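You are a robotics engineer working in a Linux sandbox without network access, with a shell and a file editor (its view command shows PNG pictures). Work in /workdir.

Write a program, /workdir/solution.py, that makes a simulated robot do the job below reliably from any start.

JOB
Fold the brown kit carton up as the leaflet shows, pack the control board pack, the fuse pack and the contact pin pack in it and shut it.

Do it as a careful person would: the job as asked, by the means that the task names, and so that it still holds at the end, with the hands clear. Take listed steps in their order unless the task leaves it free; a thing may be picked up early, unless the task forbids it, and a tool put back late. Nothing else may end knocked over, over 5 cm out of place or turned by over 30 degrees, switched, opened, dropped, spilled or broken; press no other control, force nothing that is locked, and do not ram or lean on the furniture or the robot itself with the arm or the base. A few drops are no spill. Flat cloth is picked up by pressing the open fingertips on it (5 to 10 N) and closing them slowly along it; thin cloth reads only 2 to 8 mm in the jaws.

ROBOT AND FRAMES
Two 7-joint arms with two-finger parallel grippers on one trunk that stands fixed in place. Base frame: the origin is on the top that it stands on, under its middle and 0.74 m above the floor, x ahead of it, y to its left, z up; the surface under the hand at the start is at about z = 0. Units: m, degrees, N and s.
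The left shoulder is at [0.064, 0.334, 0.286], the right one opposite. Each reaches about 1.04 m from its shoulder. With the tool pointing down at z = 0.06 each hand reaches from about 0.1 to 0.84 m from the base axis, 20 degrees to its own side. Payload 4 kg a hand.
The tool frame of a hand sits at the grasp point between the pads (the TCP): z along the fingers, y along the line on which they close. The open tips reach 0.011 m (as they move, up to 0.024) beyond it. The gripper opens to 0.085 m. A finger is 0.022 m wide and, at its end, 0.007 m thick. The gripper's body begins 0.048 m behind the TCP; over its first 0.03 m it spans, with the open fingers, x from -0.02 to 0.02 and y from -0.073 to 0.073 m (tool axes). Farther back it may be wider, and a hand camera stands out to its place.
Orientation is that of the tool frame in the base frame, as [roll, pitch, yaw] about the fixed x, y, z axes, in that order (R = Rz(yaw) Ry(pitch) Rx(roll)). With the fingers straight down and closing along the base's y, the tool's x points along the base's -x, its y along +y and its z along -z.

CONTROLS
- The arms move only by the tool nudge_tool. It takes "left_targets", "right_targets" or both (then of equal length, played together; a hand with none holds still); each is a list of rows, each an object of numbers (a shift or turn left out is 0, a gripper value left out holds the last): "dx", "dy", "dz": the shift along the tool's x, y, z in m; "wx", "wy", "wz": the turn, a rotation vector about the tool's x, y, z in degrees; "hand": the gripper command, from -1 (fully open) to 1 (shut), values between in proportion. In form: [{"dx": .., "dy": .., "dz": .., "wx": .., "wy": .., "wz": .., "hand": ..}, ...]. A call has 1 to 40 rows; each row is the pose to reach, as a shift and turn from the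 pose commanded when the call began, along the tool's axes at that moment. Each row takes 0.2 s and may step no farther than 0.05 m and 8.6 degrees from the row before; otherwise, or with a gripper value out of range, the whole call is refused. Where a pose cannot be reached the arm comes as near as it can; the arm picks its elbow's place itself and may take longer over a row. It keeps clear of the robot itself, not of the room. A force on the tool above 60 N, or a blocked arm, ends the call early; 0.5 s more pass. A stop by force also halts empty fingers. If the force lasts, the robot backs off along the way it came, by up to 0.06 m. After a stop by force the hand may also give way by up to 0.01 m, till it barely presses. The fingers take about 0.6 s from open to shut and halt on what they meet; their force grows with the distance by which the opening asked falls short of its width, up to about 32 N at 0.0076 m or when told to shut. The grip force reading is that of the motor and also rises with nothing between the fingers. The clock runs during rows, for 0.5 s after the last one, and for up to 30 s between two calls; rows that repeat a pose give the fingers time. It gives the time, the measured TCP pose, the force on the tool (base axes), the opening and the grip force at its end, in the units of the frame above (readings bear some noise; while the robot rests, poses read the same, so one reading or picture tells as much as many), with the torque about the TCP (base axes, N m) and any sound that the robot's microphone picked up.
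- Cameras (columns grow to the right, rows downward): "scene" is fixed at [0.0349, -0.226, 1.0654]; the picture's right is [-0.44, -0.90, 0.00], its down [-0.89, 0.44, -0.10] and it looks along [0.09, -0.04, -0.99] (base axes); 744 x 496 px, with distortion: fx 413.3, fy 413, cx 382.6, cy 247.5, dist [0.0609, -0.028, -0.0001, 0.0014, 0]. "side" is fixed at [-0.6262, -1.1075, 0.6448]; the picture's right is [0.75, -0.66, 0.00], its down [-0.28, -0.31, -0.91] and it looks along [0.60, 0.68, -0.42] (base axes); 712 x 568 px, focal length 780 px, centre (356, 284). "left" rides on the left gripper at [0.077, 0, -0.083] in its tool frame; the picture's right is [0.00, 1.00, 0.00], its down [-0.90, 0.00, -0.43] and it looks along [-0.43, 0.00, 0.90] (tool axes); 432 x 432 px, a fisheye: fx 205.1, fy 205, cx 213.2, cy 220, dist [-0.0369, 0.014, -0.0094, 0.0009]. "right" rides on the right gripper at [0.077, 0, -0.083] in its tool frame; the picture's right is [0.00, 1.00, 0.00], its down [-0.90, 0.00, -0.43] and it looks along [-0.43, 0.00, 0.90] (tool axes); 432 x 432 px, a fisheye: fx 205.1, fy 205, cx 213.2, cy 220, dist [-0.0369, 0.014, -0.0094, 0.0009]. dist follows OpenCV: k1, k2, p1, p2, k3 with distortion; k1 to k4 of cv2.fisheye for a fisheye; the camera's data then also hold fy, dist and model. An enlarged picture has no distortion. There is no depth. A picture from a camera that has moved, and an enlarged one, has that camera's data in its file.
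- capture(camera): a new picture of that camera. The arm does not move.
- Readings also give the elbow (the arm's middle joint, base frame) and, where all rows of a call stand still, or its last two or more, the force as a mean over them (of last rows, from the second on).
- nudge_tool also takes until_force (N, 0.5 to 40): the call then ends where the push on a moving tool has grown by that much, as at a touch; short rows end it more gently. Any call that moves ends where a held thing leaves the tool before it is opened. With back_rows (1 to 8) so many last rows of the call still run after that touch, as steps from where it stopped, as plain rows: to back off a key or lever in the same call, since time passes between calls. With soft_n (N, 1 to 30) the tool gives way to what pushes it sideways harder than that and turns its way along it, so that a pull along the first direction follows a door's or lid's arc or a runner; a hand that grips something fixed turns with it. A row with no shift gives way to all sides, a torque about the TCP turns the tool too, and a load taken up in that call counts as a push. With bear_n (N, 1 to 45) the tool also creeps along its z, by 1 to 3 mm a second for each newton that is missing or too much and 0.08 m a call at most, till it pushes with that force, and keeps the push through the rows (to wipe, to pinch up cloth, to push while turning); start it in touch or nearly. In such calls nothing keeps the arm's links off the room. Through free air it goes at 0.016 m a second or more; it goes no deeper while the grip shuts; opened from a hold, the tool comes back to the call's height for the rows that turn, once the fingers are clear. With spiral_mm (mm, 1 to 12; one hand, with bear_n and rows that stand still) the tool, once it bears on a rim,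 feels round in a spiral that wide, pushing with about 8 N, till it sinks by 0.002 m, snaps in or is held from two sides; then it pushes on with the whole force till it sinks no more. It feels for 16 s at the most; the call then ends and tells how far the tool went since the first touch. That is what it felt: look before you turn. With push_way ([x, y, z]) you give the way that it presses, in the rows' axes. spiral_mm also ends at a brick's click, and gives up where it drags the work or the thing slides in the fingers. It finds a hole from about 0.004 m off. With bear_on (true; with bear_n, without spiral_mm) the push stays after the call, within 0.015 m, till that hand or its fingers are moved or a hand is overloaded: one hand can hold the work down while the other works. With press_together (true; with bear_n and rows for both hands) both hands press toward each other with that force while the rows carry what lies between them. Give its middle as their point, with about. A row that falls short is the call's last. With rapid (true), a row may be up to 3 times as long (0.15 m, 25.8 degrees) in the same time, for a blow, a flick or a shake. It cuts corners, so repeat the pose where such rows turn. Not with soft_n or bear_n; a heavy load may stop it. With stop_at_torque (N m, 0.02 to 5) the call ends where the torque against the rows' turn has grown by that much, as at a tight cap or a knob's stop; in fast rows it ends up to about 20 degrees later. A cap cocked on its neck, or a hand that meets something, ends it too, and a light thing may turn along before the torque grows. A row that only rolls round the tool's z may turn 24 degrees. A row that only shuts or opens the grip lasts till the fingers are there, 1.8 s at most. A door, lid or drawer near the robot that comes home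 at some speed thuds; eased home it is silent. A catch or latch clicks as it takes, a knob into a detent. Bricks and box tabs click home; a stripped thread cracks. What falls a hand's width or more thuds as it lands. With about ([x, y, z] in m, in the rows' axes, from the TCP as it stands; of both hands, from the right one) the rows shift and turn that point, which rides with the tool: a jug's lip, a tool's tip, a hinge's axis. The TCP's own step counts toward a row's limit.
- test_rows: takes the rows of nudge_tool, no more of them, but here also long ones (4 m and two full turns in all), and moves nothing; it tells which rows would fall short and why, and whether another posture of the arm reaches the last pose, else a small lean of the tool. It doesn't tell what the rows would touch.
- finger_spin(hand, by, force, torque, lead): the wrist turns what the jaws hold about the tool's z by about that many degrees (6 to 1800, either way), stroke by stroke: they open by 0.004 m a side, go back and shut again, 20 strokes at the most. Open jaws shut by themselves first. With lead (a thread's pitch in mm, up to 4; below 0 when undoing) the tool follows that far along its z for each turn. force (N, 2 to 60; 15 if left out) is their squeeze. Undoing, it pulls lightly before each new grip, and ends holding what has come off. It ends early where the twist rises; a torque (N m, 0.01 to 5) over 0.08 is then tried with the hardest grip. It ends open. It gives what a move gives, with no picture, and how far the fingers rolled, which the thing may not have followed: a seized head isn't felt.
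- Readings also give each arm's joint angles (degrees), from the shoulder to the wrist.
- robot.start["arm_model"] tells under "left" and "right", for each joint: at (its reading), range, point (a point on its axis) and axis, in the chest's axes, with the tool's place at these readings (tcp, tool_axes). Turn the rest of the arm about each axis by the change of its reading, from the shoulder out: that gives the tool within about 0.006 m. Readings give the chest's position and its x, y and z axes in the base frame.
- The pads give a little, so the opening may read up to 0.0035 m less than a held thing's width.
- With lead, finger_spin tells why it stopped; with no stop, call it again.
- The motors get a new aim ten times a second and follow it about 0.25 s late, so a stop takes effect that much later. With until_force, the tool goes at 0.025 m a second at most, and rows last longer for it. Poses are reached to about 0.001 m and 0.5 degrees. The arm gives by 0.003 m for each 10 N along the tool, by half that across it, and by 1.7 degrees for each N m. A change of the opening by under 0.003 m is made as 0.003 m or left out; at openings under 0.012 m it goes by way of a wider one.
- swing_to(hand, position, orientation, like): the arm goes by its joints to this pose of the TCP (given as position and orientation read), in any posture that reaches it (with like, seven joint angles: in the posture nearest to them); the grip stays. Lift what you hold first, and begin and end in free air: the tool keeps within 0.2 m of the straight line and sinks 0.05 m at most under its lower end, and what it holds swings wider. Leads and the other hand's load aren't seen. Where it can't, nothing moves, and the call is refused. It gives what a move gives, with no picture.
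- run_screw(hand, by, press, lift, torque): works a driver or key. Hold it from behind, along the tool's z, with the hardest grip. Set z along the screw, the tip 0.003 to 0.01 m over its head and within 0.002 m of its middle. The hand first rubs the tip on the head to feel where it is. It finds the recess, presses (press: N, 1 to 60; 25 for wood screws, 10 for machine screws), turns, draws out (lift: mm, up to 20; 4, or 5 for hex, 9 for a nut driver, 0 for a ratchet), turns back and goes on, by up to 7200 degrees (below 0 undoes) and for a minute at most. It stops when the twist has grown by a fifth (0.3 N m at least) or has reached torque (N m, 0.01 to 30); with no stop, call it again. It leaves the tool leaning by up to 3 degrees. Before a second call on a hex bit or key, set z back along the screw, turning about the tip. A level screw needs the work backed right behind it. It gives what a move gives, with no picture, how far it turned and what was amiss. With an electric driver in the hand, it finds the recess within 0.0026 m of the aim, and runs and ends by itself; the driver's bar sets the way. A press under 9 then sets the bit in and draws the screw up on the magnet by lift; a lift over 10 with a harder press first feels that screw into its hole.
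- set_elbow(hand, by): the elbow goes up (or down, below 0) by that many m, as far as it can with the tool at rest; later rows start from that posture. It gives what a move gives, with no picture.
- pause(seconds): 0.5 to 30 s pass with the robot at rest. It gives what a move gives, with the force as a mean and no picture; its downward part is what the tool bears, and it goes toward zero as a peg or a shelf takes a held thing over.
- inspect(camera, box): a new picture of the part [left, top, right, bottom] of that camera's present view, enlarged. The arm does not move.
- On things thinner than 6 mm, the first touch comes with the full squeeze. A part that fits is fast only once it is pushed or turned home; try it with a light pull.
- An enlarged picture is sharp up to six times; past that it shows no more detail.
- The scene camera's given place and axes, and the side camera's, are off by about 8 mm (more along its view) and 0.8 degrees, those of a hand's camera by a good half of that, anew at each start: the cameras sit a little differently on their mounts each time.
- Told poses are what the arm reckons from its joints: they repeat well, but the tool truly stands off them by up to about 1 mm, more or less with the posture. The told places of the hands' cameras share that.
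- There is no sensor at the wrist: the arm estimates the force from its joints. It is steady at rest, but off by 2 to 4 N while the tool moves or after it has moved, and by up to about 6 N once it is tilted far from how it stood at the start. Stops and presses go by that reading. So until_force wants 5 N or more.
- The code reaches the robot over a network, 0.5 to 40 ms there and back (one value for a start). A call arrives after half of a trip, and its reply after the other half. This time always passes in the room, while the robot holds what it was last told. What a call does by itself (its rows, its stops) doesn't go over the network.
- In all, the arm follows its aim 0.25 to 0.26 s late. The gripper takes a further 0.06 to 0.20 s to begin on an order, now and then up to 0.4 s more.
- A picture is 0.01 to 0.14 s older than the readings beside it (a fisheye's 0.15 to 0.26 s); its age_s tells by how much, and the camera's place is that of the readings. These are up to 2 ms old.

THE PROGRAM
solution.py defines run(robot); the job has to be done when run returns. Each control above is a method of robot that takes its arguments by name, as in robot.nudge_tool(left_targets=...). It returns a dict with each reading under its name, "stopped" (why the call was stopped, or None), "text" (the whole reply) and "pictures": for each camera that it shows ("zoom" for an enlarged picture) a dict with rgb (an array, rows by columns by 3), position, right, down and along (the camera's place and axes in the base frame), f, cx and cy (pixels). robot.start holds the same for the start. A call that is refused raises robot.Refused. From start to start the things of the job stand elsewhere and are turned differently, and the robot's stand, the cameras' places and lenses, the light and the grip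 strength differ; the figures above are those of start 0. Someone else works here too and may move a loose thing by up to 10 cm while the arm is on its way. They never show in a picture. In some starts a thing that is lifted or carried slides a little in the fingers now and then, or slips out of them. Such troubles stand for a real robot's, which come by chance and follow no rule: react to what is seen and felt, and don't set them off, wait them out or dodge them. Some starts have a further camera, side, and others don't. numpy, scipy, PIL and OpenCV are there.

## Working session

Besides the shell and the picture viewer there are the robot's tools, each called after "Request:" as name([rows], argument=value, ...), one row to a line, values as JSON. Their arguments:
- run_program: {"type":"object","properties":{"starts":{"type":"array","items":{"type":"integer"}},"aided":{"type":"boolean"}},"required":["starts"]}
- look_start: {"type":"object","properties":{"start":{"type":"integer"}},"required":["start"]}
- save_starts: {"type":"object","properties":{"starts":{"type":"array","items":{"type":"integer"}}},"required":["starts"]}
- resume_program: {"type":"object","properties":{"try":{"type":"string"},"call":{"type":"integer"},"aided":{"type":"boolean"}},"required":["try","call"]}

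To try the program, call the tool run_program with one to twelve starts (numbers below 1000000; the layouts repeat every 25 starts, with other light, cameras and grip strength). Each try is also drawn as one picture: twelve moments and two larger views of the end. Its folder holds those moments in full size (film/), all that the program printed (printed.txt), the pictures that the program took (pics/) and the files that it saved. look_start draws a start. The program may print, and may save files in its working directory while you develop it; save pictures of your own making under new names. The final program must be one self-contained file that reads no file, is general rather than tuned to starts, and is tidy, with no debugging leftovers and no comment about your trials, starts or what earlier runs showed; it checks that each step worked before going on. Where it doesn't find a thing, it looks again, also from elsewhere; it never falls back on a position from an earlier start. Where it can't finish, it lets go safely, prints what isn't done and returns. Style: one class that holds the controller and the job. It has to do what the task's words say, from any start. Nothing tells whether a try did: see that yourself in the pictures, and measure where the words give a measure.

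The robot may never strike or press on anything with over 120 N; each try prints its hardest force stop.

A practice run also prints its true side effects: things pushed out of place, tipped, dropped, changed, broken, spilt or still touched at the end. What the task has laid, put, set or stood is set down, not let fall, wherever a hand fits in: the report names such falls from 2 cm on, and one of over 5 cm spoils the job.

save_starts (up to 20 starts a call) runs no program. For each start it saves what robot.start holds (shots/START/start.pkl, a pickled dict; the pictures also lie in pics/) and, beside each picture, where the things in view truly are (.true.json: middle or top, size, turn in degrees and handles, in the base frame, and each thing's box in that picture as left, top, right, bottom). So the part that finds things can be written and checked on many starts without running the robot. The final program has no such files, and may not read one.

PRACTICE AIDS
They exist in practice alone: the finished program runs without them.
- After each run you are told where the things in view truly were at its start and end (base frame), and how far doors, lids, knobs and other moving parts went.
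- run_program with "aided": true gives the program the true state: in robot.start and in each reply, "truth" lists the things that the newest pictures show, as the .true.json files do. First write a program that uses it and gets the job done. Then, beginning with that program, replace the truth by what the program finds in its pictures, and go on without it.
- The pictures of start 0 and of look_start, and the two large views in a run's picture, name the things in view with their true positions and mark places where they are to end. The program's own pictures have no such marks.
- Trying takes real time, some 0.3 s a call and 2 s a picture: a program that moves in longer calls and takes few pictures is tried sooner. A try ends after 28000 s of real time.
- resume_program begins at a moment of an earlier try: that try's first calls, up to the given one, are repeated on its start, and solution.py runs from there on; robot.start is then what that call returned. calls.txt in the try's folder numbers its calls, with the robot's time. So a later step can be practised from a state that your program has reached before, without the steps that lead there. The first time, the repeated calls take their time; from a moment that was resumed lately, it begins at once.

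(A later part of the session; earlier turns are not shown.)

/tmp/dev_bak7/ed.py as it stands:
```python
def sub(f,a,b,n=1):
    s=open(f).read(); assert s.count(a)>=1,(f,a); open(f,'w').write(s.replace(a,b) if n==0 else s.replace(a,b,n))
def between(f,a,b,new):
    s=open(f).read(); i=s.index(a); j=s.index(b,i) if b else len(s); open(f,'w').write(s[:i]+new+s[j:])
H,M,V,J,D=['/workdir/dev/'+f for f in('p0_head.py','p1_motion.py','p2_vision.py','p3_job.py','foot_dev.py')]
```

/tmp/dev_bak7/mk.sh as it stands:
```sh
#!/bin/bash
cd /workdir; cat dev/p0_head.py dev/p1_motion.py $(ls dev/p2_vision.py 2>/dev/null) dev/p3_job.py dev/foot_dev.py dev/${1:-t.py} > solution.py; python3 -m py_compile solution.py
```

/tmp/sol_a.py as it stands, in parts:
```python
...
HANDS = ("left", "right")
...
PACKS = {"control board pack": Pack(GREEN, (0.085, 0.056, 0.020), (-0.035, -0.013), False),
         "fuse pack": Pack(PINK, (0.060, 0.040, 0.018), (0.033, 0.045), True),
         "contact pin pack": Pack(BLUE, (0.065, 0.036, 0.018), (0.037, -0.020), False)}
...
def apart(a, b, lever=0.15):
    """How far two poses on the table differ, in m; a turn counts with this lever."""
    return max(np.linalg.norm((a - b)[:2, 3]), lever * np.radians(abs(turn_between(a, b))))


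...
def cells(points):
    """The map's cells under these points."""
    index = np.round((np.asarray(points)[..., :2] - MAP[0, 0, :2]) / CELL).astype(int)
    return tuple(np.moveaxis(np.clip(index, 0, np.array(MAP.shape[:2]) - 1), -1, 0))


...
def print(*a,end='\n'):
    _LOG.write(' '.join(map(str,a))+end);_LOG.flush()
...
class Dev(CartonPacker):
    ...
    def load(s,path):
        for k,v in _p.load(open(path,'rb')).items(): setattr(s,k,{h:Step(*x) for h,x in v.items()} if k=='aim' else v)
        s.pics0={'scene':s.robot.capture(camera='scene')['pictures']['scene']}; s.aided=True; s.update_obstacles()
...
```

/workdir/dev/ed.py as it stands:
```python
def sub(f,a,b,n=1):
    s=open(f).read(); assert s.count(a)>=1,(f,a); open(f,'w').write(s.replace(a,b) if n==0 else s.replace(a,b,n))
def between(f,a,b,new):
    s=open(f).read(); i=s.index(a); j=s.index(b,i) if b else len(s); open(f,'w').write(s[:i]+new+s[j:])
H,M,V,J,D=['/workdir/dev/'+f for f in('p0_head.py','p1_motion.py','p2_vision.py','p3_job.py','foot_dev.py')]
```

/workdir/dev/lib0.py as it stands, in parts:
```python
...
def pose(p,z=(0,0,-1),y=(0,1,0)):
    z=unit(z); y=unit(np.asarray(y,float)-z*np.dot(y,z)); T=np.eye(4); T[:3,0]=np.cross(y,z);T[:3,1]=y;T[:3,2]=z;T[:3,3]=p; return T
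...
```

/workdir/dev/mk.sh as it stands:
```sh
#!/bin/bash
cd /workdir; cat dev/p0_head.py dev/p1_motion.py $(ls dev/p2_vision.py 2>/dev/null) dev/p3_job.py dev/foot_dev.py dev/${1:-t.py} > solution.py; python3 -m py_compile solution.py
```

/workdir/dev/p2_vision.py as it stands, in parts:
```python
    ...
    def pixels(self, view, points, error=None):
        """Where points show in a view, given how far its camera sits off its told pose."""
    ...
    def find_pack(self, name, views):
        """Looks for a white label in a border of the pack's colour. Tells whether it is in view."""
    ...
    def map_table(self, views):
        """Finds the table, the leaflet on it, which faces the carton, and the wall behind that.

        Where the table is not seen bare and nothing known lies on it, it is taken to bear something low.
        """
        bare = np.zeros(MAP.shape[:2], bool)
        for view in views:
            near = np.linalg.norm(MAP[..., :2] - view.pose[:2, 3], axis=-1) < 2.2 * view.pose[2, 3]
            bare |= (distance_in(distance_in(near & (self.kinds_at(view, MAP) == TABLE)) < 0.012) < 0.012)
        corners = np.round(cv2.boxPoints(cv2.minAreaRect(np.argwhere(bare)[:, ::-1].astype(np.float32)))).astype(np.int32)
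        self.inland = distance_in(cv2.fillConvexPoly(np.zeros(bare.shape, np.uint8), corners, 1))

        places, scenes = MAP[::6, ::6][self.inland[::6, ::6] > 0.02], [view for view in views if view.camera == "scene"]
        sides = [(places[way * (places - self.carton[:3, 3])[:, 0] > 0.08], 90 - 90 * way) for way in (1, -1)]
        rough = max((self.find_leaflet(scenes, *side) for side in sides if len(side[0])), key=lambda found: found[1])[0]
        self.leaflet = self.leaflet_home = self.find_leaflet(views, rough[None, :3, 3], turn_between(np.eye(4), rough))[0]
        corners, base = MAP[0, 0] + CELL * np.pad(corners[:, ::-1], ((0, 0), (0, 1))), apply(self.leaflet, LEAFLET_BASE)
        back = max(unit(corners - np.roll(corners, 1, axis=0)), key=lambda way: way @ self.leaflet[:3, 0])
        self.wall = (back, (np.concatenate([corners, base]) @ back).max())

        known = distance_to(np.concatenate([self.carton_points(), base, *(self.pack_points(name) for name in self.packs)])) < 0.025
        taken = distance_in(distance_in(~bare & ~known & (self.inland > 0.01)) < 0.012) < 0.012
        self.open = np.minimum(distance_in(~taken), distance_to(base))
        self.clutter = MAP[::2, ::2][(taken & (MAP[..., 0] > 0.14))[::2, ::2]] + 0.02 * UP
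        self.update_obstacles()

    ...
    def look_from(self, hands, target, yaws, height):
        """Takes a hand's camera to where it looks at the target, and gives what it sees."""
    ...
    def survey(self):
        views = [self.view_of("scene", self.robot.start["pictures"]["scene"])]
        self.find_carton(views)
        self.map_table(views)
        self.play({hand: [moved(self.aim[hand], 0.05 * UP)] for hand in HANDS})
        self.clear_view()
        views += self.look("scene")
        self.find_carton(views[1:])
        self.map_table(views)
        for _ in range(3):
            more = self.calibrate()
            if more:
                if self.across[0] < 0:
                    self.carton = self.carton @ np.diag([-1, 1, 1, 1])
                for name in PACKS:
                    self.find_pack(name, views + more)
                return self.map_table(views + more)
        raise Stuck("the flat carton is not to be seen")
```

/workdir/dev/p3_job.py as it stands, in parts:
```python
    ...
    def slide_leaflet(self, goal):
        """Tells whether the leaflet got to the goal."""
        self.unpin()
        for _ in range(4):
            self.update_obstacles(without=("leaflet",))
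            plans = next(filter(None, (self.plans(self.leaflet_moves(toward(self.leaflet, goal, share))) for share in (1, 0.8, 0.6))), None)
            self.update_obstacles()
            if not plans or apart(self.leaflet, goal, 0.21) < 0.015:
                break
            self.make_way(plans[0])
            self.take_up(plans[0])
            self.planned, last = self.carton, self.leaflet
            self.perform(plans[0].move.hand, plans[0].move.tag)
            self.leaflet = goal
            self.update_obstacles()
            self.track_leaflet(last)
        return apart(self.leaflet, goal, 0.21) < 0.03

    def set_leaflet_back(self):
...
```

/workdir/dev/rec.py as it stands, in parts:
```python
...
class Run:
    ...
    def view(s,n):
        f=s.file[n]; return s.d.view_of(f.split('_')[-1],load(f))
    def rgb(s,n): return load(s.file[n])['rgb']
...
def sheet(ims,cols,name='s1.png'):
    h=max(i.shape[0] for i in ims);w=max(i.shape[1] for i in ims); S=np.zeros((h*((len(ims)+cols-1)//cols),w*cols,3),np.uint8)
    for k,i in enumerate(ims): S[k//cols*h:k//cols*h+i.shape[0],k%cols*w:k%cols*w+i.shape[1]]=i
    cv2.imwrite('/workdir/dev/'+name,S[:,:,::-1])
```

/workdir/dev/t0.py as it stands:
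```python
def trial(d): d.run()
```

```bash
cd /workdir/dev; cat lf.py st.py foot_dev.py; cat lg.sh; ls ../runs | tail -12
```

```text
import sys; sys.path.insert(0,'/workdir/dev')
from rec import *
def true_leaflet(i):
    for j in range(i%25,200,25):
        if os.path.exists('/workdir/shots/%d'%j) and 'leaflet' in truth(j):
            t=truth(j)['leaflet']; p=on_table(*t['centre'][:2],t['yaw']+90); return shifted(p,*(-.0965*p[:2,0]),0)
def rep(d,i):
    t=true_leaflet(i); L=d.leaflet
    return 'L %s %4.0f wall %s %.3f'%(L[:2,3].round(3),turn_between(np.eye(4),L),d.wall[0][:2].round(2),d.wall[1])+(' err %s %.1f'%((t[:2,:2].T@(L-t)[:2,3]*1000).round(0),turn_between(t,L)) if t is not None else '')
if __name__=='__main__':
  if sys.argv[1]=='shots':
    for i in sorted(int(x) for x in os.listdir('/workdir/shots')):
        f=Fake(i); d=CartonPacker(f); V=[d.view_of('scene',f.start['pictures']['scene'])]; t0=time.time(); d.find_carton(V); d.map_table(V); print(i,i%25,rep(d,i),'%.1fs'%(time.time()-t0),flush=True)
  else:
    for D in sorted(glob.glob('/workdir/runs/%s_start*'%sys.argv[1])):
        r=Run(D); d=r.d; i=int(D.split('start')[1]); m=pickle.load(open(D+'/map.pkl','rb')); d.carton,d.camera_errors,d.packs=m['carton'],m['camera_errors'],m['packs']
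        n=int(open(D+'/log.txt').read().split('survey')[0].split('#')[-1].split()[0])
        V=[d.view_of('scene',load(D+'/pics/000_scene'))]+[r.view(c) for c in r.calls if c<=n]; t0=time.time(); d.map_table(V); print(i,i%25,rep(d,i),'%.1fs'%(time.time()-t0),flush=True)
import sys; sys.path.insert(0,'/workdir/dev')
from fake import *
def loaded(run,n):
    i=int(run.split('start')[1]); f=Fake(i%25); f.i=i; d=FakeDev(f); d.load('/workdir/runs/%s/state%d.pkl'%(run,n)); return d

def mapped(run):
    i=int(run.split('start')[1]); f=Fake(i%25); f.i=i; d=FakeDev(f)
    for k,v in pickle.load(open('/workdir/runs/%s/map.pkl'%run,'rb')).items(): setattr(d,k,v)
    d.leaflet_home=d.leaflet; d.update_obstacles(); d.clear_view(); return d

import time as _t, os
from PIL import Image
np.set_printoptions(precision=4,suppress=True,linewidth=200)
_LOG=open('log.txt','w')
def print(*a,end='\n'):
    _LOG.write(' '.join(map(str,a))+end);_LOG.flush()
class Spy:
    def __init__(s,r): s.r=r;s.start=r.start;s.Refused=r.Refused;s.truth={};s.n=0;s.take(r.start);s.verbose=False
    def take(s,r):
        s.fresh={t['name'].replace('brown kit carton ',''):t for t in r.get('truth') or []}; s.truth.update(s.fresh)
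    def __getattr__(s,k):
        def f(**a):
            try: r=getattr(s.r,k)(**a)
            except s.Refused as e:
                print('  REFUSED',k,a.get('hand'),str(e)[:160]); raise
            s.n+=1; s.take(r)
            ex=[l for l in r['text'].split('\n') if not l.startswith(('time','left_','right_','chest','left joints','right joints')) and 'of its own' not in l]
            ex=[e for e in ex if e and e!='taken' and 'stops so far' not in e and 'as much as was asked' not in e]
            if ex: print('  #%d'%s.n,k,[e[:200] for e in ex])
            return r
        return f
class Dev(CartonPacker):
    loud=False; rescue=True; watch=None; show=()
    def __init__(s,robot):
        super().__init__(Spy(robot)); s.pics0=robot.start['pictures']; s.records=[]; s.aided=bool(robot.start.get('truth')); s.c0=_t.process_time()
    def T(s): return '#%d t%.0f c%.0f'%(s.robot.n,s.state['time'],_t.process_time()-s.c0)
    def local(s,p): return np.round(apply(np.linalg.inv(s.carton),p)*1000+(0,0,1.5),1)
    def play(s,paths,pace=0.02,**o):
        ok=super().play(paths,pace,**o)
        if s.loud==2:
            s.robot.capture(camera='scene'); s.seen=dict(s.robot.fresh); pose,ang=s.true_state()
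            if pose is not None: print('   w',[round(ang.get(x,999)) for x in('back','lid','flap')],s.local(pose[:3,3])[:2],'%.1f'%turn_between(s.carton,pose),end=' ')
        if s.loud or not ok and not o:
            for h in paths: print('  '+s.T(),h[0],'tip',s.local(tip_of(s.measured(h))),'lag',np.round(s.carton[:3,:3].T@s.lag(h)*1000,1),'F',np.round(s.carton[:3,:3].T@s.state[h+'_force'],0),'w',s.state[h+'_grip_width'],'' if ok else 'SHORT')
        return ok
    def names(s,side):
        far='right' if side>0 else 'left'; near='left' if side>0 else 'right'
        m={'front':'front wall','rim':'wall top','inner':'inner wall','back':'back wall','lid':'lid','flap':'lid flap'}
        for e,t in(('far',far),('near',near)):
            m.update({e+' side':t+' side',e+' front ear':t+' front ear',e+' back ear':t+' back ear',e+' wing':t+' lid wing'})
        return m
    def look(s,*cams):
        out=[]
        for c in cams:
            v=super().look(c)[0]; s.seen.update(s.robot.fresh); out.append(v)
            s.shots.append(dict(n=s.robot.n,camera=c,joints={h:s.state[h+'_joint angles'] for h in HANDS},widths={h:s.aim[h].width for h in HANDS}))
        return out
    seen={}; shots=[]
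    def true_state(s):
        seen=s.seen; T=seen.get('brown kit carton')
        if not T: return None,{}
        a=np.radians(T['yaw']); side=1 if np.cos(a)>0 else -1; c=np.array(T['centre'][:2]); src=[(0,0)];dst=[c]
        for n,p in(('front wall',(0,-.0767)),('back wall',(0,.0767)),('right side',(.0916,0)),('left side',(-.0916,0))):
            if n in seen: src.append(p);dst.append(seen[n]['pivot'][:2])
        def res(x):
            R=np.array([[np.cos(x[2]),-np.sin(x[2])],[np.sin(x[2]),np.cos(x[2])]])
            return np.r_[(np.array(src)@R.T+x[:2]-dst).ravel(),0.1*(x[2]-a)]
        x=least_squares(res,[*c,a]).x; a=x[2]
        return frame(np.column_stack([side*np.array([np.cos(a),np.sin(a),0]),(-np.sin(a),np.cos(a),0),UP]),(*x[:2],CARD/2)),{k:seen[n]['now'] for k,n in s.names(side).items() if n in seen}
    def report(s,what,folded=(),failed=False):
        pose,ang=s.true_state()
        if pose is None: print(s.T(),what,s.carton[:2,3],{k:round(s.angles[k]) for k in folded}); return
        e=np.round((s.carton-pose)[:2,3]*1000,1); y=turn_between(pose,s.carton)
        off={k:(round(s.angles[k]),round(v)) for k,v in ang.items() if k in folded or abs(s.angles[k]-v)>(14 if 'ear' in k or k in('rim','inner') else 5)}
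        bad=failed or apart(pose,s.carton)>0.004 or any(abs(a-b)>20 for k,(a,b) in off.items() if k not in('rim','inner'))
        if bad or off or apart(pose,s.carton)>0.0025 or what!='track': print(s.T(),'BADVISION' if bad else '',what,pose[:2,3].round(3),'%.0f'%np.degrees(pose[1,0]),'err',e,'%.1f'%y,off or '','shots%d'%len(s.shots) if len(s.shots)>2 else '')
        if bad and s.rescue: s.carton=pose; s.angles={**s.angles,**ang}; s.update_obstacles()
        return pose,ang
    def track(s,cameras=HANDS,folded=()):
        s.seen={}; s.shots=[]; rec=dict(n=s.robot.n,carton=s.carton,angles=s.angles,folded=list(folded),errors=dict(s.camera_errors),casts=dict(s.casts),shots=s.shots); failed=False; old=s.carton
        try: super().track(cameras,folded)
        except Stuck as e:
            print(s.T(),'TRACK FAILED',e); failed=True
            if not(s.aided and s.rescue): raise
        finally:
            rec['got']=(s.carton,s.angles); rec['truth']=s.true_state(); s.records.append(rec); _p.dump(s.records,open('records.pkl','wb'))
        s.report('moved%.0f'%(1000*apart(old,s.carton)) if apart(old,s.carton)>0.005 else 'track',folded,failed)
    def survey(s):
        try: super().survey()
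        except Stuck as e:
            print('SURVEY FAILED',e); raise
        s.report('survey'); len(s.packs)<3 and print('packs',list(s.packs))
        _p.dump({k:getattr(s,k) for k in('wall','inland','open','clutter','leaflet','packs','carton','camera_errors')},open('map.pkl','wb'))
    def find_pack(s,name,views):
        ok=super().find_pack(name,views); t=s.robot.truth.get(name)
        if ok and t and len(views)==1:
            e=(s.packs[name][:2,3]-t['centre'][:2])*1000; y=(turn_between(np.eye(4),s.packs[name])-t['yaw']+90)%180-90
            if np.abs(e).max()>2.5 or abs(y)>2: print('  pack err',name.split()[-2],views[0].camera,e.round(1),'%.1f'%y)
        if not ok: print(s.T(),'pack not seen',name.split()[-2],[v.camera for v in views][:3])
        return ok
    def track_leaflet(s,last):
        e=s.leaflet; super().track_leaflet(last); t=s.robot.truth.get('leaflet'); f=lambda p:'%s %.1f'%(p[:2,3].round(3),turn_between(np.eye(4),p))
        if t: p=on_table(*t['centre'][:2],t['yaw']+90); t=f(shifted(p,*(-.0965*p[:2,0]),0))+' tilt %s'%t['tilt']
        print(s.T(),'leaflet from',f(last),'aim',f(e),'seen',f(s.leaflet),'true',t)
    def zoom(s,cam,p,half=0.16):
        c=s.pics0.get(cam) or s.pics0['scene']; cam=cam if cam in s.pics0 else 'scene'
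        q=(np.array(p)-c['position'])@np.array([c['right'],c['down'],c['along']]).T
        u,v,w=c['cx']+c['f']*q[0]/q[2],c['cy']+c['f']*q[1]/q[2],c['f']*half/q[2]; H,W=c['rgb'].shape[:2]
        s.robot.inspect(camera=cam,box=[int(max(0,u-w)),int(max(0,v-.75*w)),int(min(W-1,u+w)),int(min(H-1,v+.75*w))])
    def route(s,hand,goal,width,direct,ceiling=None):
        r=super().route(hand,goal,width,direct,ceiling)
        if ceiling and (not r and ceiling>.3 or r and os.environ.get('V')): print(s.T(),'low route',ceiling,r and len(r),s.forward(hand,s.joints(hand))[0][:2,3].round(2),s.forward(hand,goal)[0][:2,3].round(2))
        return r
    def stage(s,plan,pin):
        z=lambda st:' '.join('%.1f'%v for v in s.carton[:3,:2].T@st.pose[:3,2])+' '+'uv'[int(abs(s.lengthwise@st.pose[:3,1])>.7)]
        print(s.T(),'==',s.now,plan.move.hand[0],z(plan.move.steps[0]),'c%.1f'%plan.cost,*(('pin','%.2f,%.2f'%pin.move.tag[:2],z(pin.move.steps[0]),'c%.1f'%pin.cost) if pin else ()))
        return super().stage(plan,pin)
    def do(s,hand,stroke,shift=0.0):
        w=s.watch and s.watch(s,stroke)
        if not w: return super().do(hand,stroke,shift)
        n,names=w; parts=[stroke.steps[k:k+n] for k in range(0,len(stroke.steps),n)]
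        for k,p in enumerate(parts):
            super().do(hand,Stroke(p,stroke.pace,stroke.hold if k==len(parts)-1 else 0),shift)
            s.robot.capture(camera=hand); s.seen=dict(s.robot.fresh); ang=s.true_state()[1]
            print('   w',hand[0],s.local(tip_of(s.measured(hand))),'lag',np.round(s.carton[:3,:3].T@s.lag(hand)*1000,1),'F',np.round(s.carton[:3,:3].T@s.state[hand+'_force'],0),'%.0f'%(1000*s.state[hand+'_grip_width']),[round(ang.get(x,999)) for x in names])
    def make(s,fold):
        s.now=fold.name; s.works=fold.works.__name__; super().make(fold); s.save()
        if fold.name in('near back ear','rim','lid'): s.zoom('side',s.at(0,0,0.03),0.17)
    def shut(s,*a):
        s.loud=2*s.aided
        try: super().shut(*a)
        finally: s.loud=False
    def save(s): _p.dump({k:{h:tuple(v) for h,v in s.aim.items()} if k=='aim' else getattr(s,k) for k in STATE},open('state%d.pkl'%s.robot.n,'wb'))
    def load(s,path):
        for k,v in _p.load(open(path,'rb')).items(): setattr(s,k,{h:Step(*x) for h,x in v.items()} if k=='aim' else v)
        s.pics0={'scene':s.robot.capture(camera='scene')['pictures']['scene']}; s.aided=True; s.update_obstacles()
    def hands_off(s):
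        e=_s.exc_info()[1]
        if e: print(s.T(),'TROUBLE',e)
        super().hands_off()
    def station_for(s,fold):
        p=super().station_for(fold); print(s.T(),'station',fold.name,p[:2,3].round(3),'%.0f'%np.degrees(p[1,0]),'here' if p is s.carton else ''); return p
    def set_aside(s,name,swept):
        super().set_aside(name,swept); print(s.T(),'aside',name.split()[-2],s.packs[name][:2,3].round(2))
    def pack(s,name):
        super().pack(name); print(s.T(),'packed',name.split()[-2],(s.packed[name][:2,3]*1000).round(0)); s.save()
STATE=('aim','pinning','carrying','carton','planned','angles','leaflet','leaflet_home','clutter','packs','packed','casts','camera_errors','wall','inland','open')
import pickle as _p, sys as _s
def run(robot):
    d=Dev(robot)
    try: trial(d)
    except Stuck as e: print('STUCK',e)
    except Exception:
        import traceback; print(traceback.format_exc())
    print(d.T(),'END')
#!/bin/bash
# lg.sh RUN : only what is unusual
W=${W:-170} /workdir/dev/logs.sh $1 "REFUSED|   w | == | track .*err|aside|packed|station|heard: click|${2:-xxxx}"
070_start80
071_start80
072_start37
073_start37
074_start37
075_start37
076_start25
076_start33
076_start36
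076_start44
076_start45
076_start47
```

```bash
cd /workdir/dev; export OMP_NUM_THREADS=1 OPENBLAS_NUM_THREADS=1; ./mk.sh t0.py; python3 lf.py 076; cat rec.py; cat ../runs/076_start36/log.txt | head -20; ls ../runs/076_start36/pics | head -30
```

```text
import sys,time; sys.path.insert(0,'/workdir/dev')
from fake import *
np.set_printoptions(precision=2,suppress=True,linewidth=200)
class Run:
    def __init__(s,D):
        s.D=D=D if D[0]=='/' else '/workdir/runs/'+D
        calls=[int(l.split()[0]) for l in open(D+'/calls.txt') if l.split()[-1] in('capture','inspect')] if os.path.exists(D+'/calls.txt') else None
        F=sorted([f[:-4] for f in glob.glob(D+'/pics/*.png') if not os.path.basename(f).startswith('000') and os.path.exists(f[:-4]+'.json')],key=lambda f:int(os.path.basename(f).split('_')[0]))
        s.file=dict(zip(calls,F)); s.calls=calls; s.records=pickle.load(open(D+'/records.pkl','rb'))
        s.d=CartonPacker(Fake(0)); s.d.look=None
    def view(s,n):
        f=s.file[n]; return s.d.view_of(f.split('_')[-1],load(f))
    def rgb(s,n): return load(s.file[n])['rgb']
    def setup(s,r):
        d=s.d; d.carton,d.angles,d.camera_errors,d.casts=r['carton'],r['angles'],dict(r['errors']),dict(r['casts'])
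        return [s.view(x['n']) for x in r['shots']]
    def draw(s,n,view,pose,angles,scale=2,reach=0.004):
        im=cv2.resize(s.rgb(n),None,fx=scale,fy=scale,interpolation=cv2.INTER_CUBIC)
        for both in s.d.cover(view,pose,angles)[1]:
            cv2.polylines(im,[np.round(16*np.clip((both[1]+.5)*scale-.5,-4000,4000)).astype(np.int32)],True,(255,0,0),1,cv2.LINE_AA,4)
        for p in s.d.edges(view,pose,angles,reach)[3]: cv2.circle(im,np.round((p+.5)*scale-.5).astype(int),1,(255,255,0),-1)
        return im
def sheet(ims,cols,name='s1.png'):
    h=max(i.shape[0] for i in ims);w=max(i.shape[1] for i in ims); S=np.zeros((h*((len(ims)+cols-1)//cols),w*cols,3),np.uint8)
    for k,i in enumerate(ims): S[k//cols*h:k//cols*h+i.shape[0],k%cols*w:k%cols*w+i.shape[1]]=i
    cv2.imwrite('/workdir/dev/'+name,S[:,:,::-1])
#44 t84 c20  survey [ 0.151 -0.158] -3 err [-1.1  0. ] 0.0  shots11
True
  #46 t99 c20 l tip [ 185.8 -417.5  456.7] lag [-0.  -0.3 -0.1] F [ 0. -0.  0.] w 0.0851 
  #46 t99 c20 r tip [285.5  55.5 368.3] lag [-0.2  0.1 -0.1] F [ 1. -0. -0.] w 0.0851 
#46 t99 c20 END
000_left.json
000_left.png
000_right.json
000_right.png
000_scene.json
000_scene.png
000_side.json
000_side.png
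006_scene.json
006_scene.png
008_scene.json
008_scene.png
013_left.json
013_left.png
018_left.json
018_left.png
022_left.json
022_left.png
027_left.json
027_left.png
037_right.json
037_right.png
040_right.json
040_right.png
046_right.json
046_right.png
049_right.json
049_right.png
055_scene.json
055_scene.pngTraceback (most recent call last):
  File "/workdir/dev/lf.py", line 16, in <module>
    r=Run(D); d=r.d; i=int(D.split('start')[1]); m=pickle.load(open(D+'/map.pkl','rb')); d.carton,d.camera_errors,d.packs=m['carton'],m['camera_errors'],m['packs']
  File "/workdir/dev/rec.py", line 9, in __init__
    s.file=dict(zip(calls,F)); s.calls=calls; s.records=pickle.load(open(D+'/records.pkl','rb'))
                                                                    ~~~~^^^^^^^^^^^^^^^^^^^^^^^
FileNotFoundError: [Errno 2] No such file or directory: '/workdir/runs/076_start25/records.pkl'
```

```bash
cd /workdir/dev; export OMP_NUM_THREADS=1 OPENBLAS_NUM_THREADS=1; sed -i "s|s.records=pickle.load(open(D+'/records.pkl','rb'))|s.records=pickle.load(open(D+'/records.pkl','rb')) if os.path.exists(D+'/records.pkl') else []|" rec.py; python3 lf.py 076; cat maps.py; python3 - <<'E'
import cv2,numpy as np
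ims=[cv2.imread('/workdir/runs/076_start%d/pics/%s_scene.png'%(i,n)) for i,n in((36,'000'),(36,'055'))]
import glob
f=sorted(glob.glob('/workdir/runs/076_start45/pics/*_scene.png'));print(f)
ims+= [cv2.imread(f[0]),cv2.imread(f[3])]
cv2.imwrite('/workdir/dev/s1.png',np.vstack([np.hstack(ims[:2]),np.hstack(ims[2:])]))
E
```

```text
25 0 L [ 0.3 -0.3]  -19 wall [1. 0.] 0.625 err [ 1. -1.] -0.3 2.0s
33 8 L [ 0.29 -0.19]   14 wall [1. 0.] 0.625 err [ 1. -1.] 0.5 2.8s
36 11 L [-0.09 -0.25]  180 wall [-1.  0.] 0.288 err [-380.  -11.] -178.1 3.1s
44 19 L [ 0.3  -0.18]  -12 wall [1.   0.01] 0.624 err [ 1. -1.] 0.4 2.7s
45 20 L [ 0.25 -0.15]    7 wall [1. 0.] 0.505 err [ 1. -0.] 0.4 3.3s
47 22 L [ 0.3  -0.17]   15 wall [1.   0.01] 0.623 err [1. 1.] 0.3 3.1s
import sys,time; sys.path.insert(0,'/workdir/dev')
from why import *
d=setup(5); d.room=[]; d.packs={}
foot=float(sys.argv[1]); which=sys.argv[2].split(',')
if foot<1: d.room=[fill(np.array([(foot,-.12,0),(foot,.36,0),(foot+.135,.36,.265),(foot+.135,-.12,.265)]),0.015)]
XS=eval(sys.argv[3]); YS=eval(sys.argv[4])
ang={}
for name,work,_,after in d.folds()+[('shut%d'%(u*1000),lambda n,u=u:d.shut_work(u),None,{}) for u in (0,0.04)]:
    if name in which or which==['all']:
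        t=time.time(); print(name,'   y=',YS)
        for x in XS:
            row=[]
            for y in YS:
                d.carton=d.station(x,y); d.angles=dict(ang); c,p,q=d.pair(work(name)); row.append('   .  ' if p is None else '%5.1f%s'%(c,p.move.hand[0]))
            print('  %.2f'%x,''.join(row),flush=True)
        print('  %.1fs each'%((time.time()-t)/len(XS)/len(YS)),flush=True)
    ang.update(after)
['/workdir/runs/076_start45/pics/000_scene.png', '/workdir/runs/076_start45/pics/009_scene.png', '/workdir/runs/076_start45/pics/011_scene.png', '/workdir/runs/076_start45/pics/062_scene.png', '/workdir/runs/076_start45/pics/063_scene.png']
```

View /workdir/dev/s1.png

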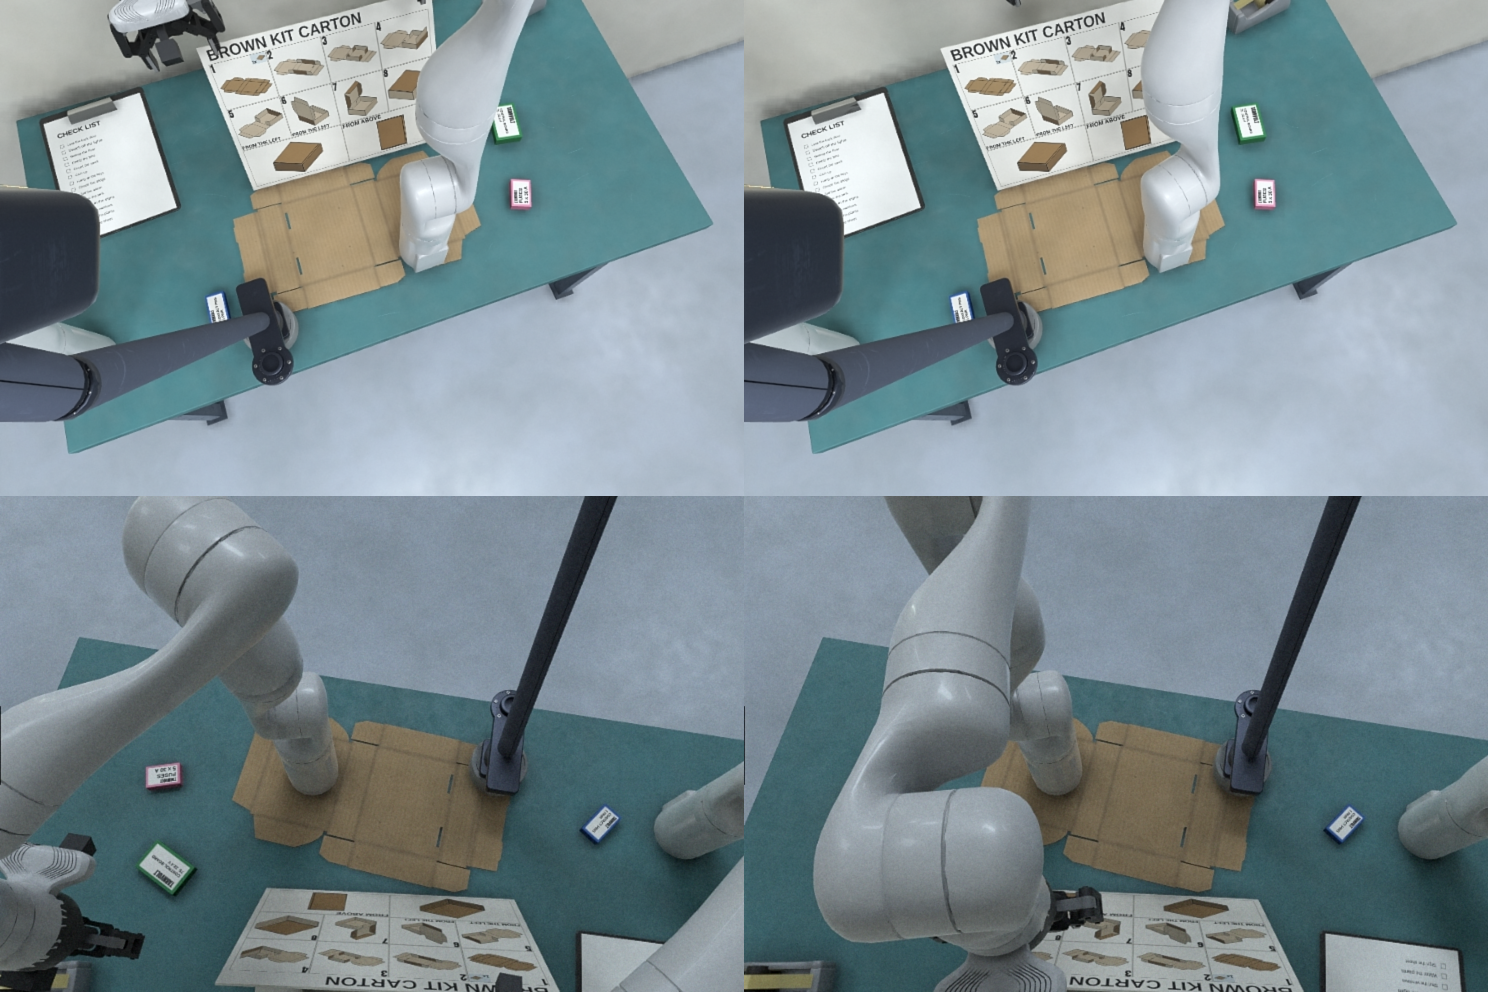

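```bash
cd /workdir/dev; export OMP_NUM_THREADS=1 OPENBLAS_NUM_THREADS=1; python3 - <<'E'
from rec import *
D='/workdir/runs/076_start45'
r=Run(D); d=r.d; m=pickle.load(open(D+'/map.pkl','rb')); d.carton,d.camera_errors,d.packs=m['carton'],m['camera_errors'],m['packs']
ims=[]
for c in r.calls:
    v=r.view(c)
    if v.camera!='scene':
        im=r.rgb(c).copy()
        for x,col in((.5,(255,0,0)),(.58,(255,255,0)),(.625,(0,0,255))):
            for p in d.pixels(v,np.array([(x,y,0) for y in np.arange(-.7,.7,.03)])): cv2.circle(im,np.clip(p,-99,999).astype(int),1,col,-1)
        ims.append(im); print(c,v.camera,v.pose[:3,3])
sheet(ims,4)
E
```

```text
13 left [ 0.09 -0.2   0.23]
17 left [ 0.08 -0.14  0.3 ]
21 left [ 0.24 -0.2   0.19]
25 left [ 0.18 -0.11  0.26]
32 right [ 0.17 -0.2   0.23]
35 right [ 0.06 -0.14  0.3 ]
38 right [ 0.23 -0.15  0.19]
41 right [ 0.18 -0.11  0.26]
```

View /workdir/dev/s1.png

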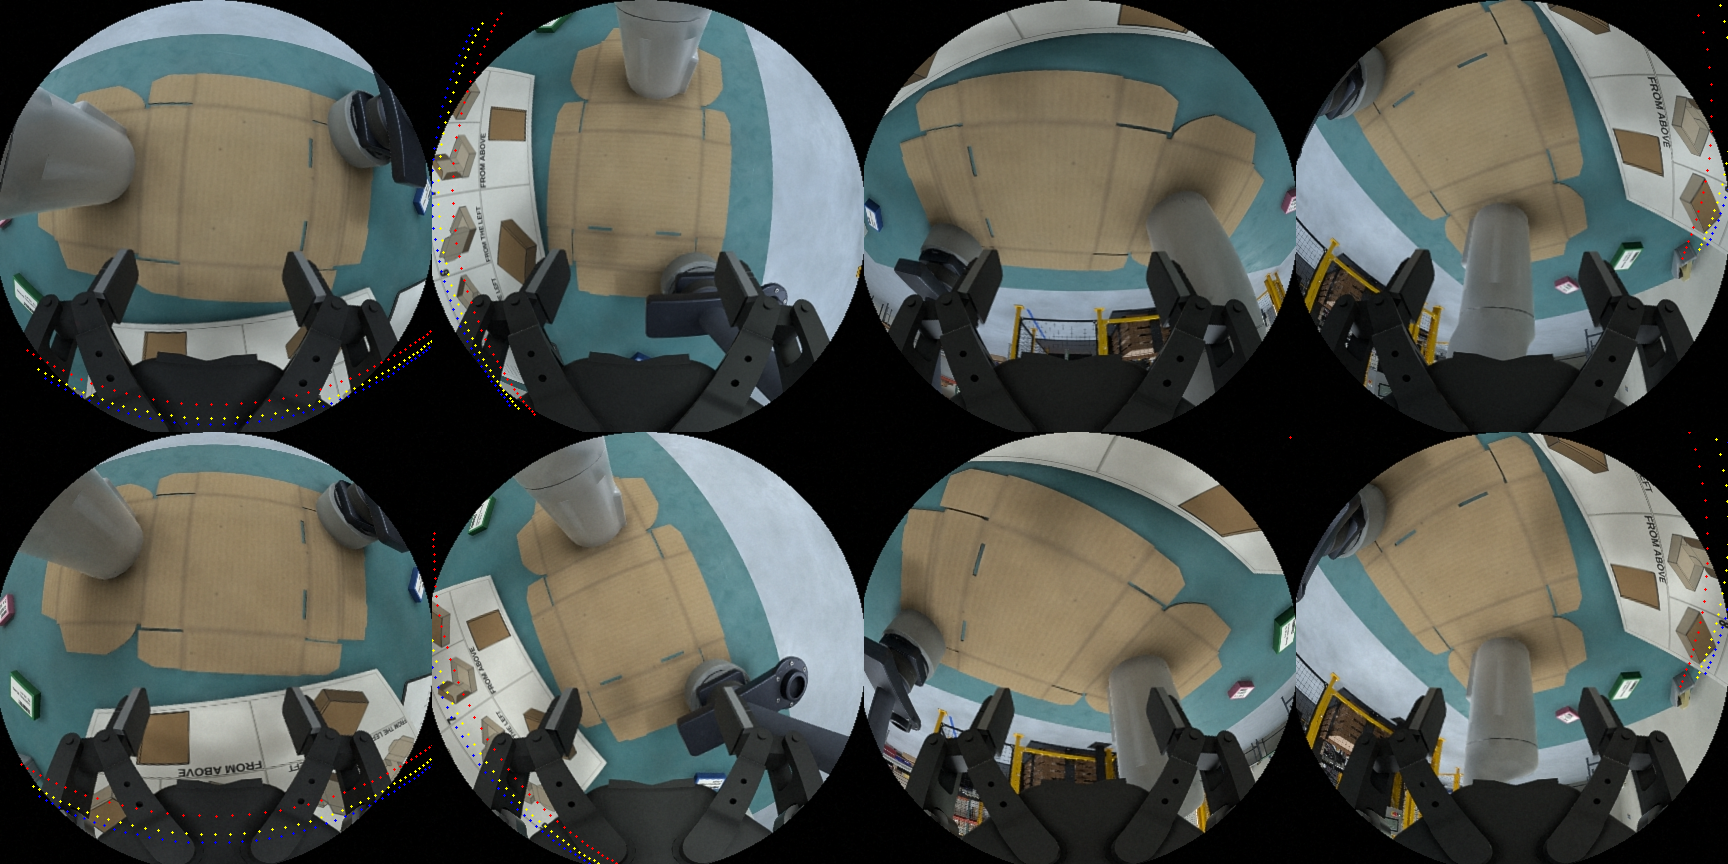

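```bash
cd /workdir/dev; export OMP_NUM_THREADS=1 OPENBLAS_NUM_THREADS=1; grep -h leaflet ../runs/076_start{33,44,47}/log.txt | cut -c1-170; cat fake.py
```

```text
#55 t119 c21 leaflet from [ 0.293 -0.188] 13.5 aim [ 0.41  -0.165] 0.0 seen [ 0.371 -0.172] 2.9 true [ 0.372 -0.169] 3.0 tilt 0
#66 t135 c21 leaflet from [ 0.371 -0.172] 2.9 aim [ 0.41  -0.165] 0.0 seen [ 0.394 -0.162] -0.1 true [ 0.394 -0.16 ] 0.0 tilt 0
#77 t148 c22 leaflet from [ 0.394 -0.162] -0.1 aim [ 0.41  -0.165] 0.0 seen [ 0.394 -0.163] 0.0 true [ 0.393 -0.16 ] 0.0 tilt 0
#88 t161 c22 leaflet from [ 0.394 -0.163] 0.0 aim [ 0.41  -0.165] 0.0 seen [ 0.394 -0.163] -0.1 true [ 0.394 -0.16 ] 0.0 tilt 0
#101 t181 c23 leaflet from [ 0.394 -0.163] -0.1 aim [ 0.293 -0.188] 13.5 seen [ 0.305 -0.183] 12.3 true [ 0.305 -0.181] 12.0 tilt 0
#59 t121 c19 leaflet from [ 0.301 -0.183] -11.6 aim [ 0.41  -0.202] 0.4 seen [ 0.394 -0.196] 0.1 true [ 0.394 -0.197] 0.0 tilt 0
#71 t135 c20 leaflet from [ 0.394 -0.196] 0.1 aim [ 0.41  -0.202] 0.4 seen [ 0.392 -0.201] 0.2 true [ 0.392 -0.199] 0.0 tilt 0
#83 t149 c20 leaflet from [ 0.392 -0.201] 0.2 aim [ 0.41  -0.202] 0.4 seen [ 0.395 -0.199] 0.7 true [ 0.396 -0.199] 1.0 tilt 0
#95 t162 c21 leaflet from [ 0.395 -0.199] 0.7 aim [ 0.41  -0.202] 0.4 seen [ 0.398 -0.201] 1.1 true [ 0.399 -0.201] 1.0 tilt 0
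#108 t180 c21 leaflet from [ 0.398 -0.201] 1.1 aim [ 0.301 -0.183] -11.6 seen [ 0.297 -0.182] -9.4 true [ 0.298 -0.18 ] -10.0 tilt 0
#61 t121 c20 leaflet from [ 0.303 -0.175] 15.4 aim [ 0.409 -0.149] 0.4 seen [ 0.373 -0.155] 3.8 true [ 0.374 -0.155] 4.0 tilt 0
#73 t138 c20 leaflet from [ 0.373 -0.155] 3.8 aim [ 0.409 -0.149] 0.4 seen [ 0.395 -0.146] 0.6 true [ 0.396 -0.148] 1.0 tilt 0
#86 t157 c21 leaflet from [ 0.395 -0.146] 0.6 aim [ 0.303 -0.175] 15.4 seen [ 0.312 -0.169] 13.4 true [ 0.312 -0.17 ] 13.0 tilt 0
# offline stand-in: kinematics only, for checking the planner
import sys,os; sys.path.insert(0,'/workdir/dev'); os.chdir('/tmp')
from common import *
src=open(os.environ.get('SOL','/workdir/solution.py')).read(); G={}; exec(compile(src,'solution.py','exec'),G); globals().update({k:v for k,v in G.items() if k not in('print','project','run')})
import builtins; G['print']=builtins.print
class Fake:
    class Refused(Exception): pass
    def __init__(s,i):
        s.start=start(i); s.T=truth(i); s.start['truth']=s.tr(); s.k=CartonPacker(s); s.q={h:s.k.joints(h) for h in HANDS}; s.cmd={h:s.k.aim[h].pose for h in HANDS}; s.w={h:.085 for h in HANDS}; s.t=0
    def tr(s): return [dict(t) for t in s.T.values()]
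    def reply(s,text=''):
        r=dict(stopped=None,text=text,time=s.t,truth=s.tr(),pictures=s.start['pictures'])
        for h in HANDS:
            T=s.cmd[h].copy(); low=tip_of(Step(T,s.w[h]))[2]+tip_corner(T[:3,:3],-UP)[2]
            if low<-0.004: T[2,3]+=0.003-low
            r.update({h+'_position':T[:3,3].tolist(),h+'_orientation':Rotation.from_matrix(T[:3,:3]).as_euler('xyz',degrees=True).tolist(),h+'_force':[0,0,0],h+'_grip_width':s.w[h],h+'_joint angles':np.degrees(s.q[h]).round(1).tolist()})
        return r
    def nudge_tool(s,**a):
        text=''
        for h in HANDS:
            C=s.cmd[h]
            for r in a.get(h+'_targets',[]):
                T=C@frame(Rotation.from_rotvec([r['wx'],r['wy'],r['wz']],degrees=True).as_matrix(),[r['dx'],r['dy'],r['dz']])
                q,m=s.k.inverse(h,s.q[h][None],T[None],4); s.q[h]=q[0]; s.cmd[h]=T; s.w[h]=(1-r['hand'])/2*WIDE
                if m[0]>0.003: text='out of reach'; break
        s.t+=0.5+0.2*max(len(a.get(h+'_targets',[])) for h in HANDS)
        return s.reply(text)
    def swing_to(s,hand,position,orientation,like):
        s.t+=0.7+np.abs(np.radians(like)-s.q[hand]).max(); s.q[hand]=np.radians(like); s.cmd[hand]=s.k.forward(hand,s.q[hand])[0]; return s.reply()
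    def capture(s,**a): return s.reply()
    inspect=pause=capture
class FakeDev(G['Dev']):
    def lag(s,h):
        f=sys._getframe(1); n=f.f_code.co_name; L=f.f_locals
        return (L['depth']*UP*.9 if 'early' in L else .006*UP) if n=='pin' else (L['wanted']*L['out'] if 'wanted' in L else .003*UP) if n=='lift' else .003*UP if n=='drag' else np.zeros(3)
    def measured(s,h):
        m=super().measured(h); f=sys._getframe(1)
        return Step(m.pose,m.width+.008) if f.f_code.co_name in('pick','holds') else m
    def note(s,r): s.state=r; s.sounds.append('click'); return r
    def zoom(s,*a): pass
    def save(s): pass
    def look(s,*c): return []
    def track(s,*a,**k): s.update_obstacles()
    def find_pack(s,n,v): return True
    def find_leaflet(s,*a): return (s.leaflet,1) if not a[0] else super().find_leaflet(*a)
    def survey(s):
        T=s.robot.r.T; s.seen=T; s.carton,_=s.true_state(); s.clear_view()
        def put(t): return on_table(*t['centre'][:2],t['yaw'])
        i=s.robot.r.i
        for j in range(i%25,200,25):
            if os.path.exists('/workdir/shots/%d'%j): T={**truth(j),**T}
        s.packs={n:put(T[n]) for n in PACKS if n in T}
        V=[s.view_of('scene',s.robot.start['pictures']['scene'])]; s.map_table(V)
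        cl=[np.zeros((0,3))]; away=np.ones(MAP.shape[:2],bool)
        for n,t in T.items():
            if 'size' not in t or 'carton' in n or n=='inside' or n in PACKS: continue
            x,y,z=t['size']; P=apply(put(t),fill(rectangle(x,y,0.02),0.005)); away[cells(P)]=False
            if n=='leaflet':
                p=on_table(t['centre'][0]+float(os.environ.get('PUSH',0)),t['centre'][1]+float(os.environ.get('PUSHY',0)),float(os.environ.get('YAW',t['yaw']+90))); s.leaflet=s.leaflet_home=shifted(p,*(-.0965*p[:2,0]),0)
                s.wall=(np.array([1.,0,0]),{10:.53,20:.58}.get(i%25,.625))
            else: cl.append(P[::4])
        for x,y in((0,0),(.064,.334),(.064,-.334)): away[np.linalg.norm(MAP[...,:2]-(x,y),axis=-1)<.06]=False
        s.clutter=np.concatenate(cl); s.open=distance_in(away); s.update_obstacles()
        print('start',s.carton[:2,3].round(2),'%.0f'%np.degrees(s.carton[1,0]),'side',np.sign(s.lengthwise[1]),{n.split()[-2]:p[:2,3].round(2).tolist() for n,p in s.packs.items()})
    def stage(s,plan,pin):
        s.costs=getattr(s,'costs','')+' %s:%.1f'%(''.join(w[0] for w in s.now.split()),plan.cost+(pin.cost if pin else 0))
        if os.environ.get('V'): return super().stage(plan,pin)
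        return CartonPacker.stage(s,plan,pin)
    def folds(s):
        F=super().folds()
        if os.environ.get('ORDER'): F=[F[k] for k in (0,2,3,1,4,5)]+F[6:]
        return F
    def shut(s,*a): CartonPacker.shut(s,*a)
    def run(s):
        super().run(); print(getattr(s,'costs',''))
G['Dev']=FakeDev
if __name__=='__main__':
    for i in eval(sys.argv[1]):
        print('-----',i); f=Fake(i); f.i=i; G['run'](f); sys.stdout.flush()
```

```bash
cd /workdir/dev; export OMP_NUM_THREADS=1 OPENBLAS_NUM_THREADS=1; cp -r /workdir/dev /tmp/dev_bak8; python3 - <<'E'
from ed import *
sub(V,"""        sides = [(places[way * (places - self.carton[:3, 3])[:, 0] > 0.08], 90 - 90 * way) for way in (1, -1)]
""","""        sides = [(places[(way * (places - self.carton[:3, 3])[:, 0] > 0.08) & (self.inland[cells(places + (0.12 * way, 0, 0))] > 0)], 90 - 90 * way)
                 for way in (1, -1)]
""")
sub(V,"""                for name in PACKS:
                    self.find_pack(name, views + more)
""","""                for hand, y in zip(HANDS, (0.4, -0.5)):
                    more += self.look_from([hand], np.array([0.3, y, 0]), range(0, 360, 45), 0.36)
                for name in PACKS:
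                    self.find_pack(name, views + more)
""")
sub(J,"if not plans or apart(self.leaflet, goal, 0.21) < 0.015:","if not plans or apart(self.leaflet, goal, 0.21) < 0.024:")
sub(J,'''        """Tells whether the leaflet got to the goal."""
''','''        """Slides the leaflet toward the goal, in several pulls if a hand cannot follow all the way."""
''')
sub(J,"""        return apart(self.leaflet, goal, 0.21) < 0.03
""","")
E
./mk.sh t0.py; python3 lf.py 076; python3 lf.py shots | awk '{print}' | cut -c1-100
```

```text
25 0 L [ 0.3 -0.3]  -19 wall [1. 0.] 0.625 err [ 1. -1.] -0.3 1.3s
33 8 L [ 0.29 -0.19]   14 wall [1. 0.] 0.625 err [ 1. -1.] 0.5 1.0s
36 11 L [ 0.29 -0.25]   -4 wall [1. 0.] 0.625 err [6. 3.] -2.0 1.2s
44 19 L [ 0.3  -0.18]  -12 wall [1.   0.01] 0.624 err [ 1. -1.] 0.4 1.3s
45 20 L [ 0.25 -0.15]    7 wall [1. 0.] 0.505 err [ 1. -0.] 0.4 1.5s
47 22 L [ 0.3  -0.17]   15 wall [1.   0.01] 0.623 err [1. 1.] 0.3 1.6s
0 0 L [ 0.29 -0.29]  -20 wall [ 1.   -0.01] 0.626 err [-11.   7.] -0.8 2.3s
1 1 L [-0.12  0.15] -169 wall [-1.    0.01] 0.377 2.3s
2 2 L [ 0.35 -0.32]   -4 wall [1.   0.01] 0.558 err [17.  8.] 0.1 2.5s
3 3 L [-0.11  0.27]  172 wall [-1.  0.] 0.360 2.5s
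4 4 L [0.38 0.18]   -4 wall [1. 0.] 0.635 err [  9. -16.] -0.3 2.9s
5 5 L [-0.07  0.06] -176 wall [-1.    0.02] 0.318 2.3s
6 6 L [ 0.36 -0.23]   -0 wall [1. 0.] 0.600 err [-11.   1.] -0.3 2.3s
7 7 L [-0.11 -0.02]  166 wall [-1.  0.] 0.365 2.5s
8 8 L [ 0.3  -0.19]   14 wall [1.   0.01] 0.643 err [ 5. -8.] 0.7 2.1s
9 9 L [-0.08 -0.06] -178 wall [-1.  0.] 0.320 1.5s
10 10 L [ 0.24 -0.13]   -2 wall [1.   0.01] 0.535 err [ 9. -8.] 0.7 1.5s
11 11 L [ 0.31 -0.25]   -3 wall [1. 0.] 0.640 err [25.  4.] -1.0 1.5s
12 12 L [-0.12  0.27] -171 wall [-1.  0.] 0.370 1.5s
13 13 L [ 0.38 -0.35]    3 wall [ 1.   -0.01] 0.623 err [ -8. -28.] 0.1 1.4s
14 14 L [-0.14  0.19]  168 wall [-1.   -0.01] 0.388 1.8s
15 15 L [-0.11  0.18] -176 wall [-1.  0.] 0.400 1.6s
16 16 L [-0.08 -0.25]  175 wall [-1.   -0.01] 0.340 1.7s
17 17 L [-0.1  -0.01]  177 wall [-1.   -0.01] 0.391 2.1s
18 18 L [-0.17  0.33]  171 wall [-1.  0.] 0.400 2.1s
19 19 L [ 0.31 -0.19]  -13 wall [ 1.   -0.01] 0.645 err [10. -9.] -0.9 2.3s
20 20 L [ 0.28 -0.14]    7 wall [1. 0.] 0.610 err [24.  7.] 0.2 2.3s
21 21 L [-0.13 -0.3 ]  170 wall [-1.  0.] 0.380 1.9s
22 22 L [ 0.3  -0.18]   16 wall [1. 0.] 0.620 err [-7. -7.] 0.6 2.2s
23 23 L [-0.11  0.13]  172 wall [-1.  0.] 0.329 2.0s
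24 24 L [-0.03 -0.27] -175 wall [-1.   -0.01] 0.341 2.1s
25 0 L [ 0.29 -0.29]  -18 wall [1.   0.01] 0.618 err [-8.  7.] 0.6 1.8s
26 1 L [-0.13  0.15] -168 wall [-1.   -0.01] 0.379 1.6s
27 2 L [ 0.33 -0.34]   -4 wall [1. 0.] 0.620 err [-4. -8.] 0.1 1.5s
28 3 L [-0.11  0.28]  172 wall [-1.  0.] 0.360 1.5s
29 4 L [0.37 0.2 ]   -4 wall [1.   0.01] 0.631 err [-1.  0.] -0.1 1.4s
30 5 L [-0.09  0.06] -175 wall [-1.  -0.1] 0.311 1.4s
31 6 L [ 0.37 -0.22]   -1 wall [1. 0.] 0.635 err [ 2. 13.] -0.6 1.5s
50 0 L [ 0.3  -0.29]  -19 wall [1. 0.] 0.635 err [5. 7.] 0.3 1.3s
51 1 L [-0.12  0.14] -168 wall [-1.   -0.01] 0.374 2.0s
75 0 L [ 0.29 -0.29]  -18 wall [1.   0.02] 0.614 err [-7.  5.] 1.3 1.6s
76 1 L [-0.11  0.14] -170 wall [-1.  0.] 0.355 1.7s
100 0 L [ 0.3  -0.29]  -18 wall [1.   0.02] 0.544 err [-2.  6.] 0.6 1.4s
101 1 L [-0.13  0.15] -170 wall [-1.    0.01] 0.389 1.6s
125 0 L [ 0.28 -0.29]  -19 wall [1. 0.] 0.610 err [-19.   4.] 0.3 1.4s
126 1 L [-0.13  0.16] -169 wall [-1.    0.01] 0.382 1.6s
```

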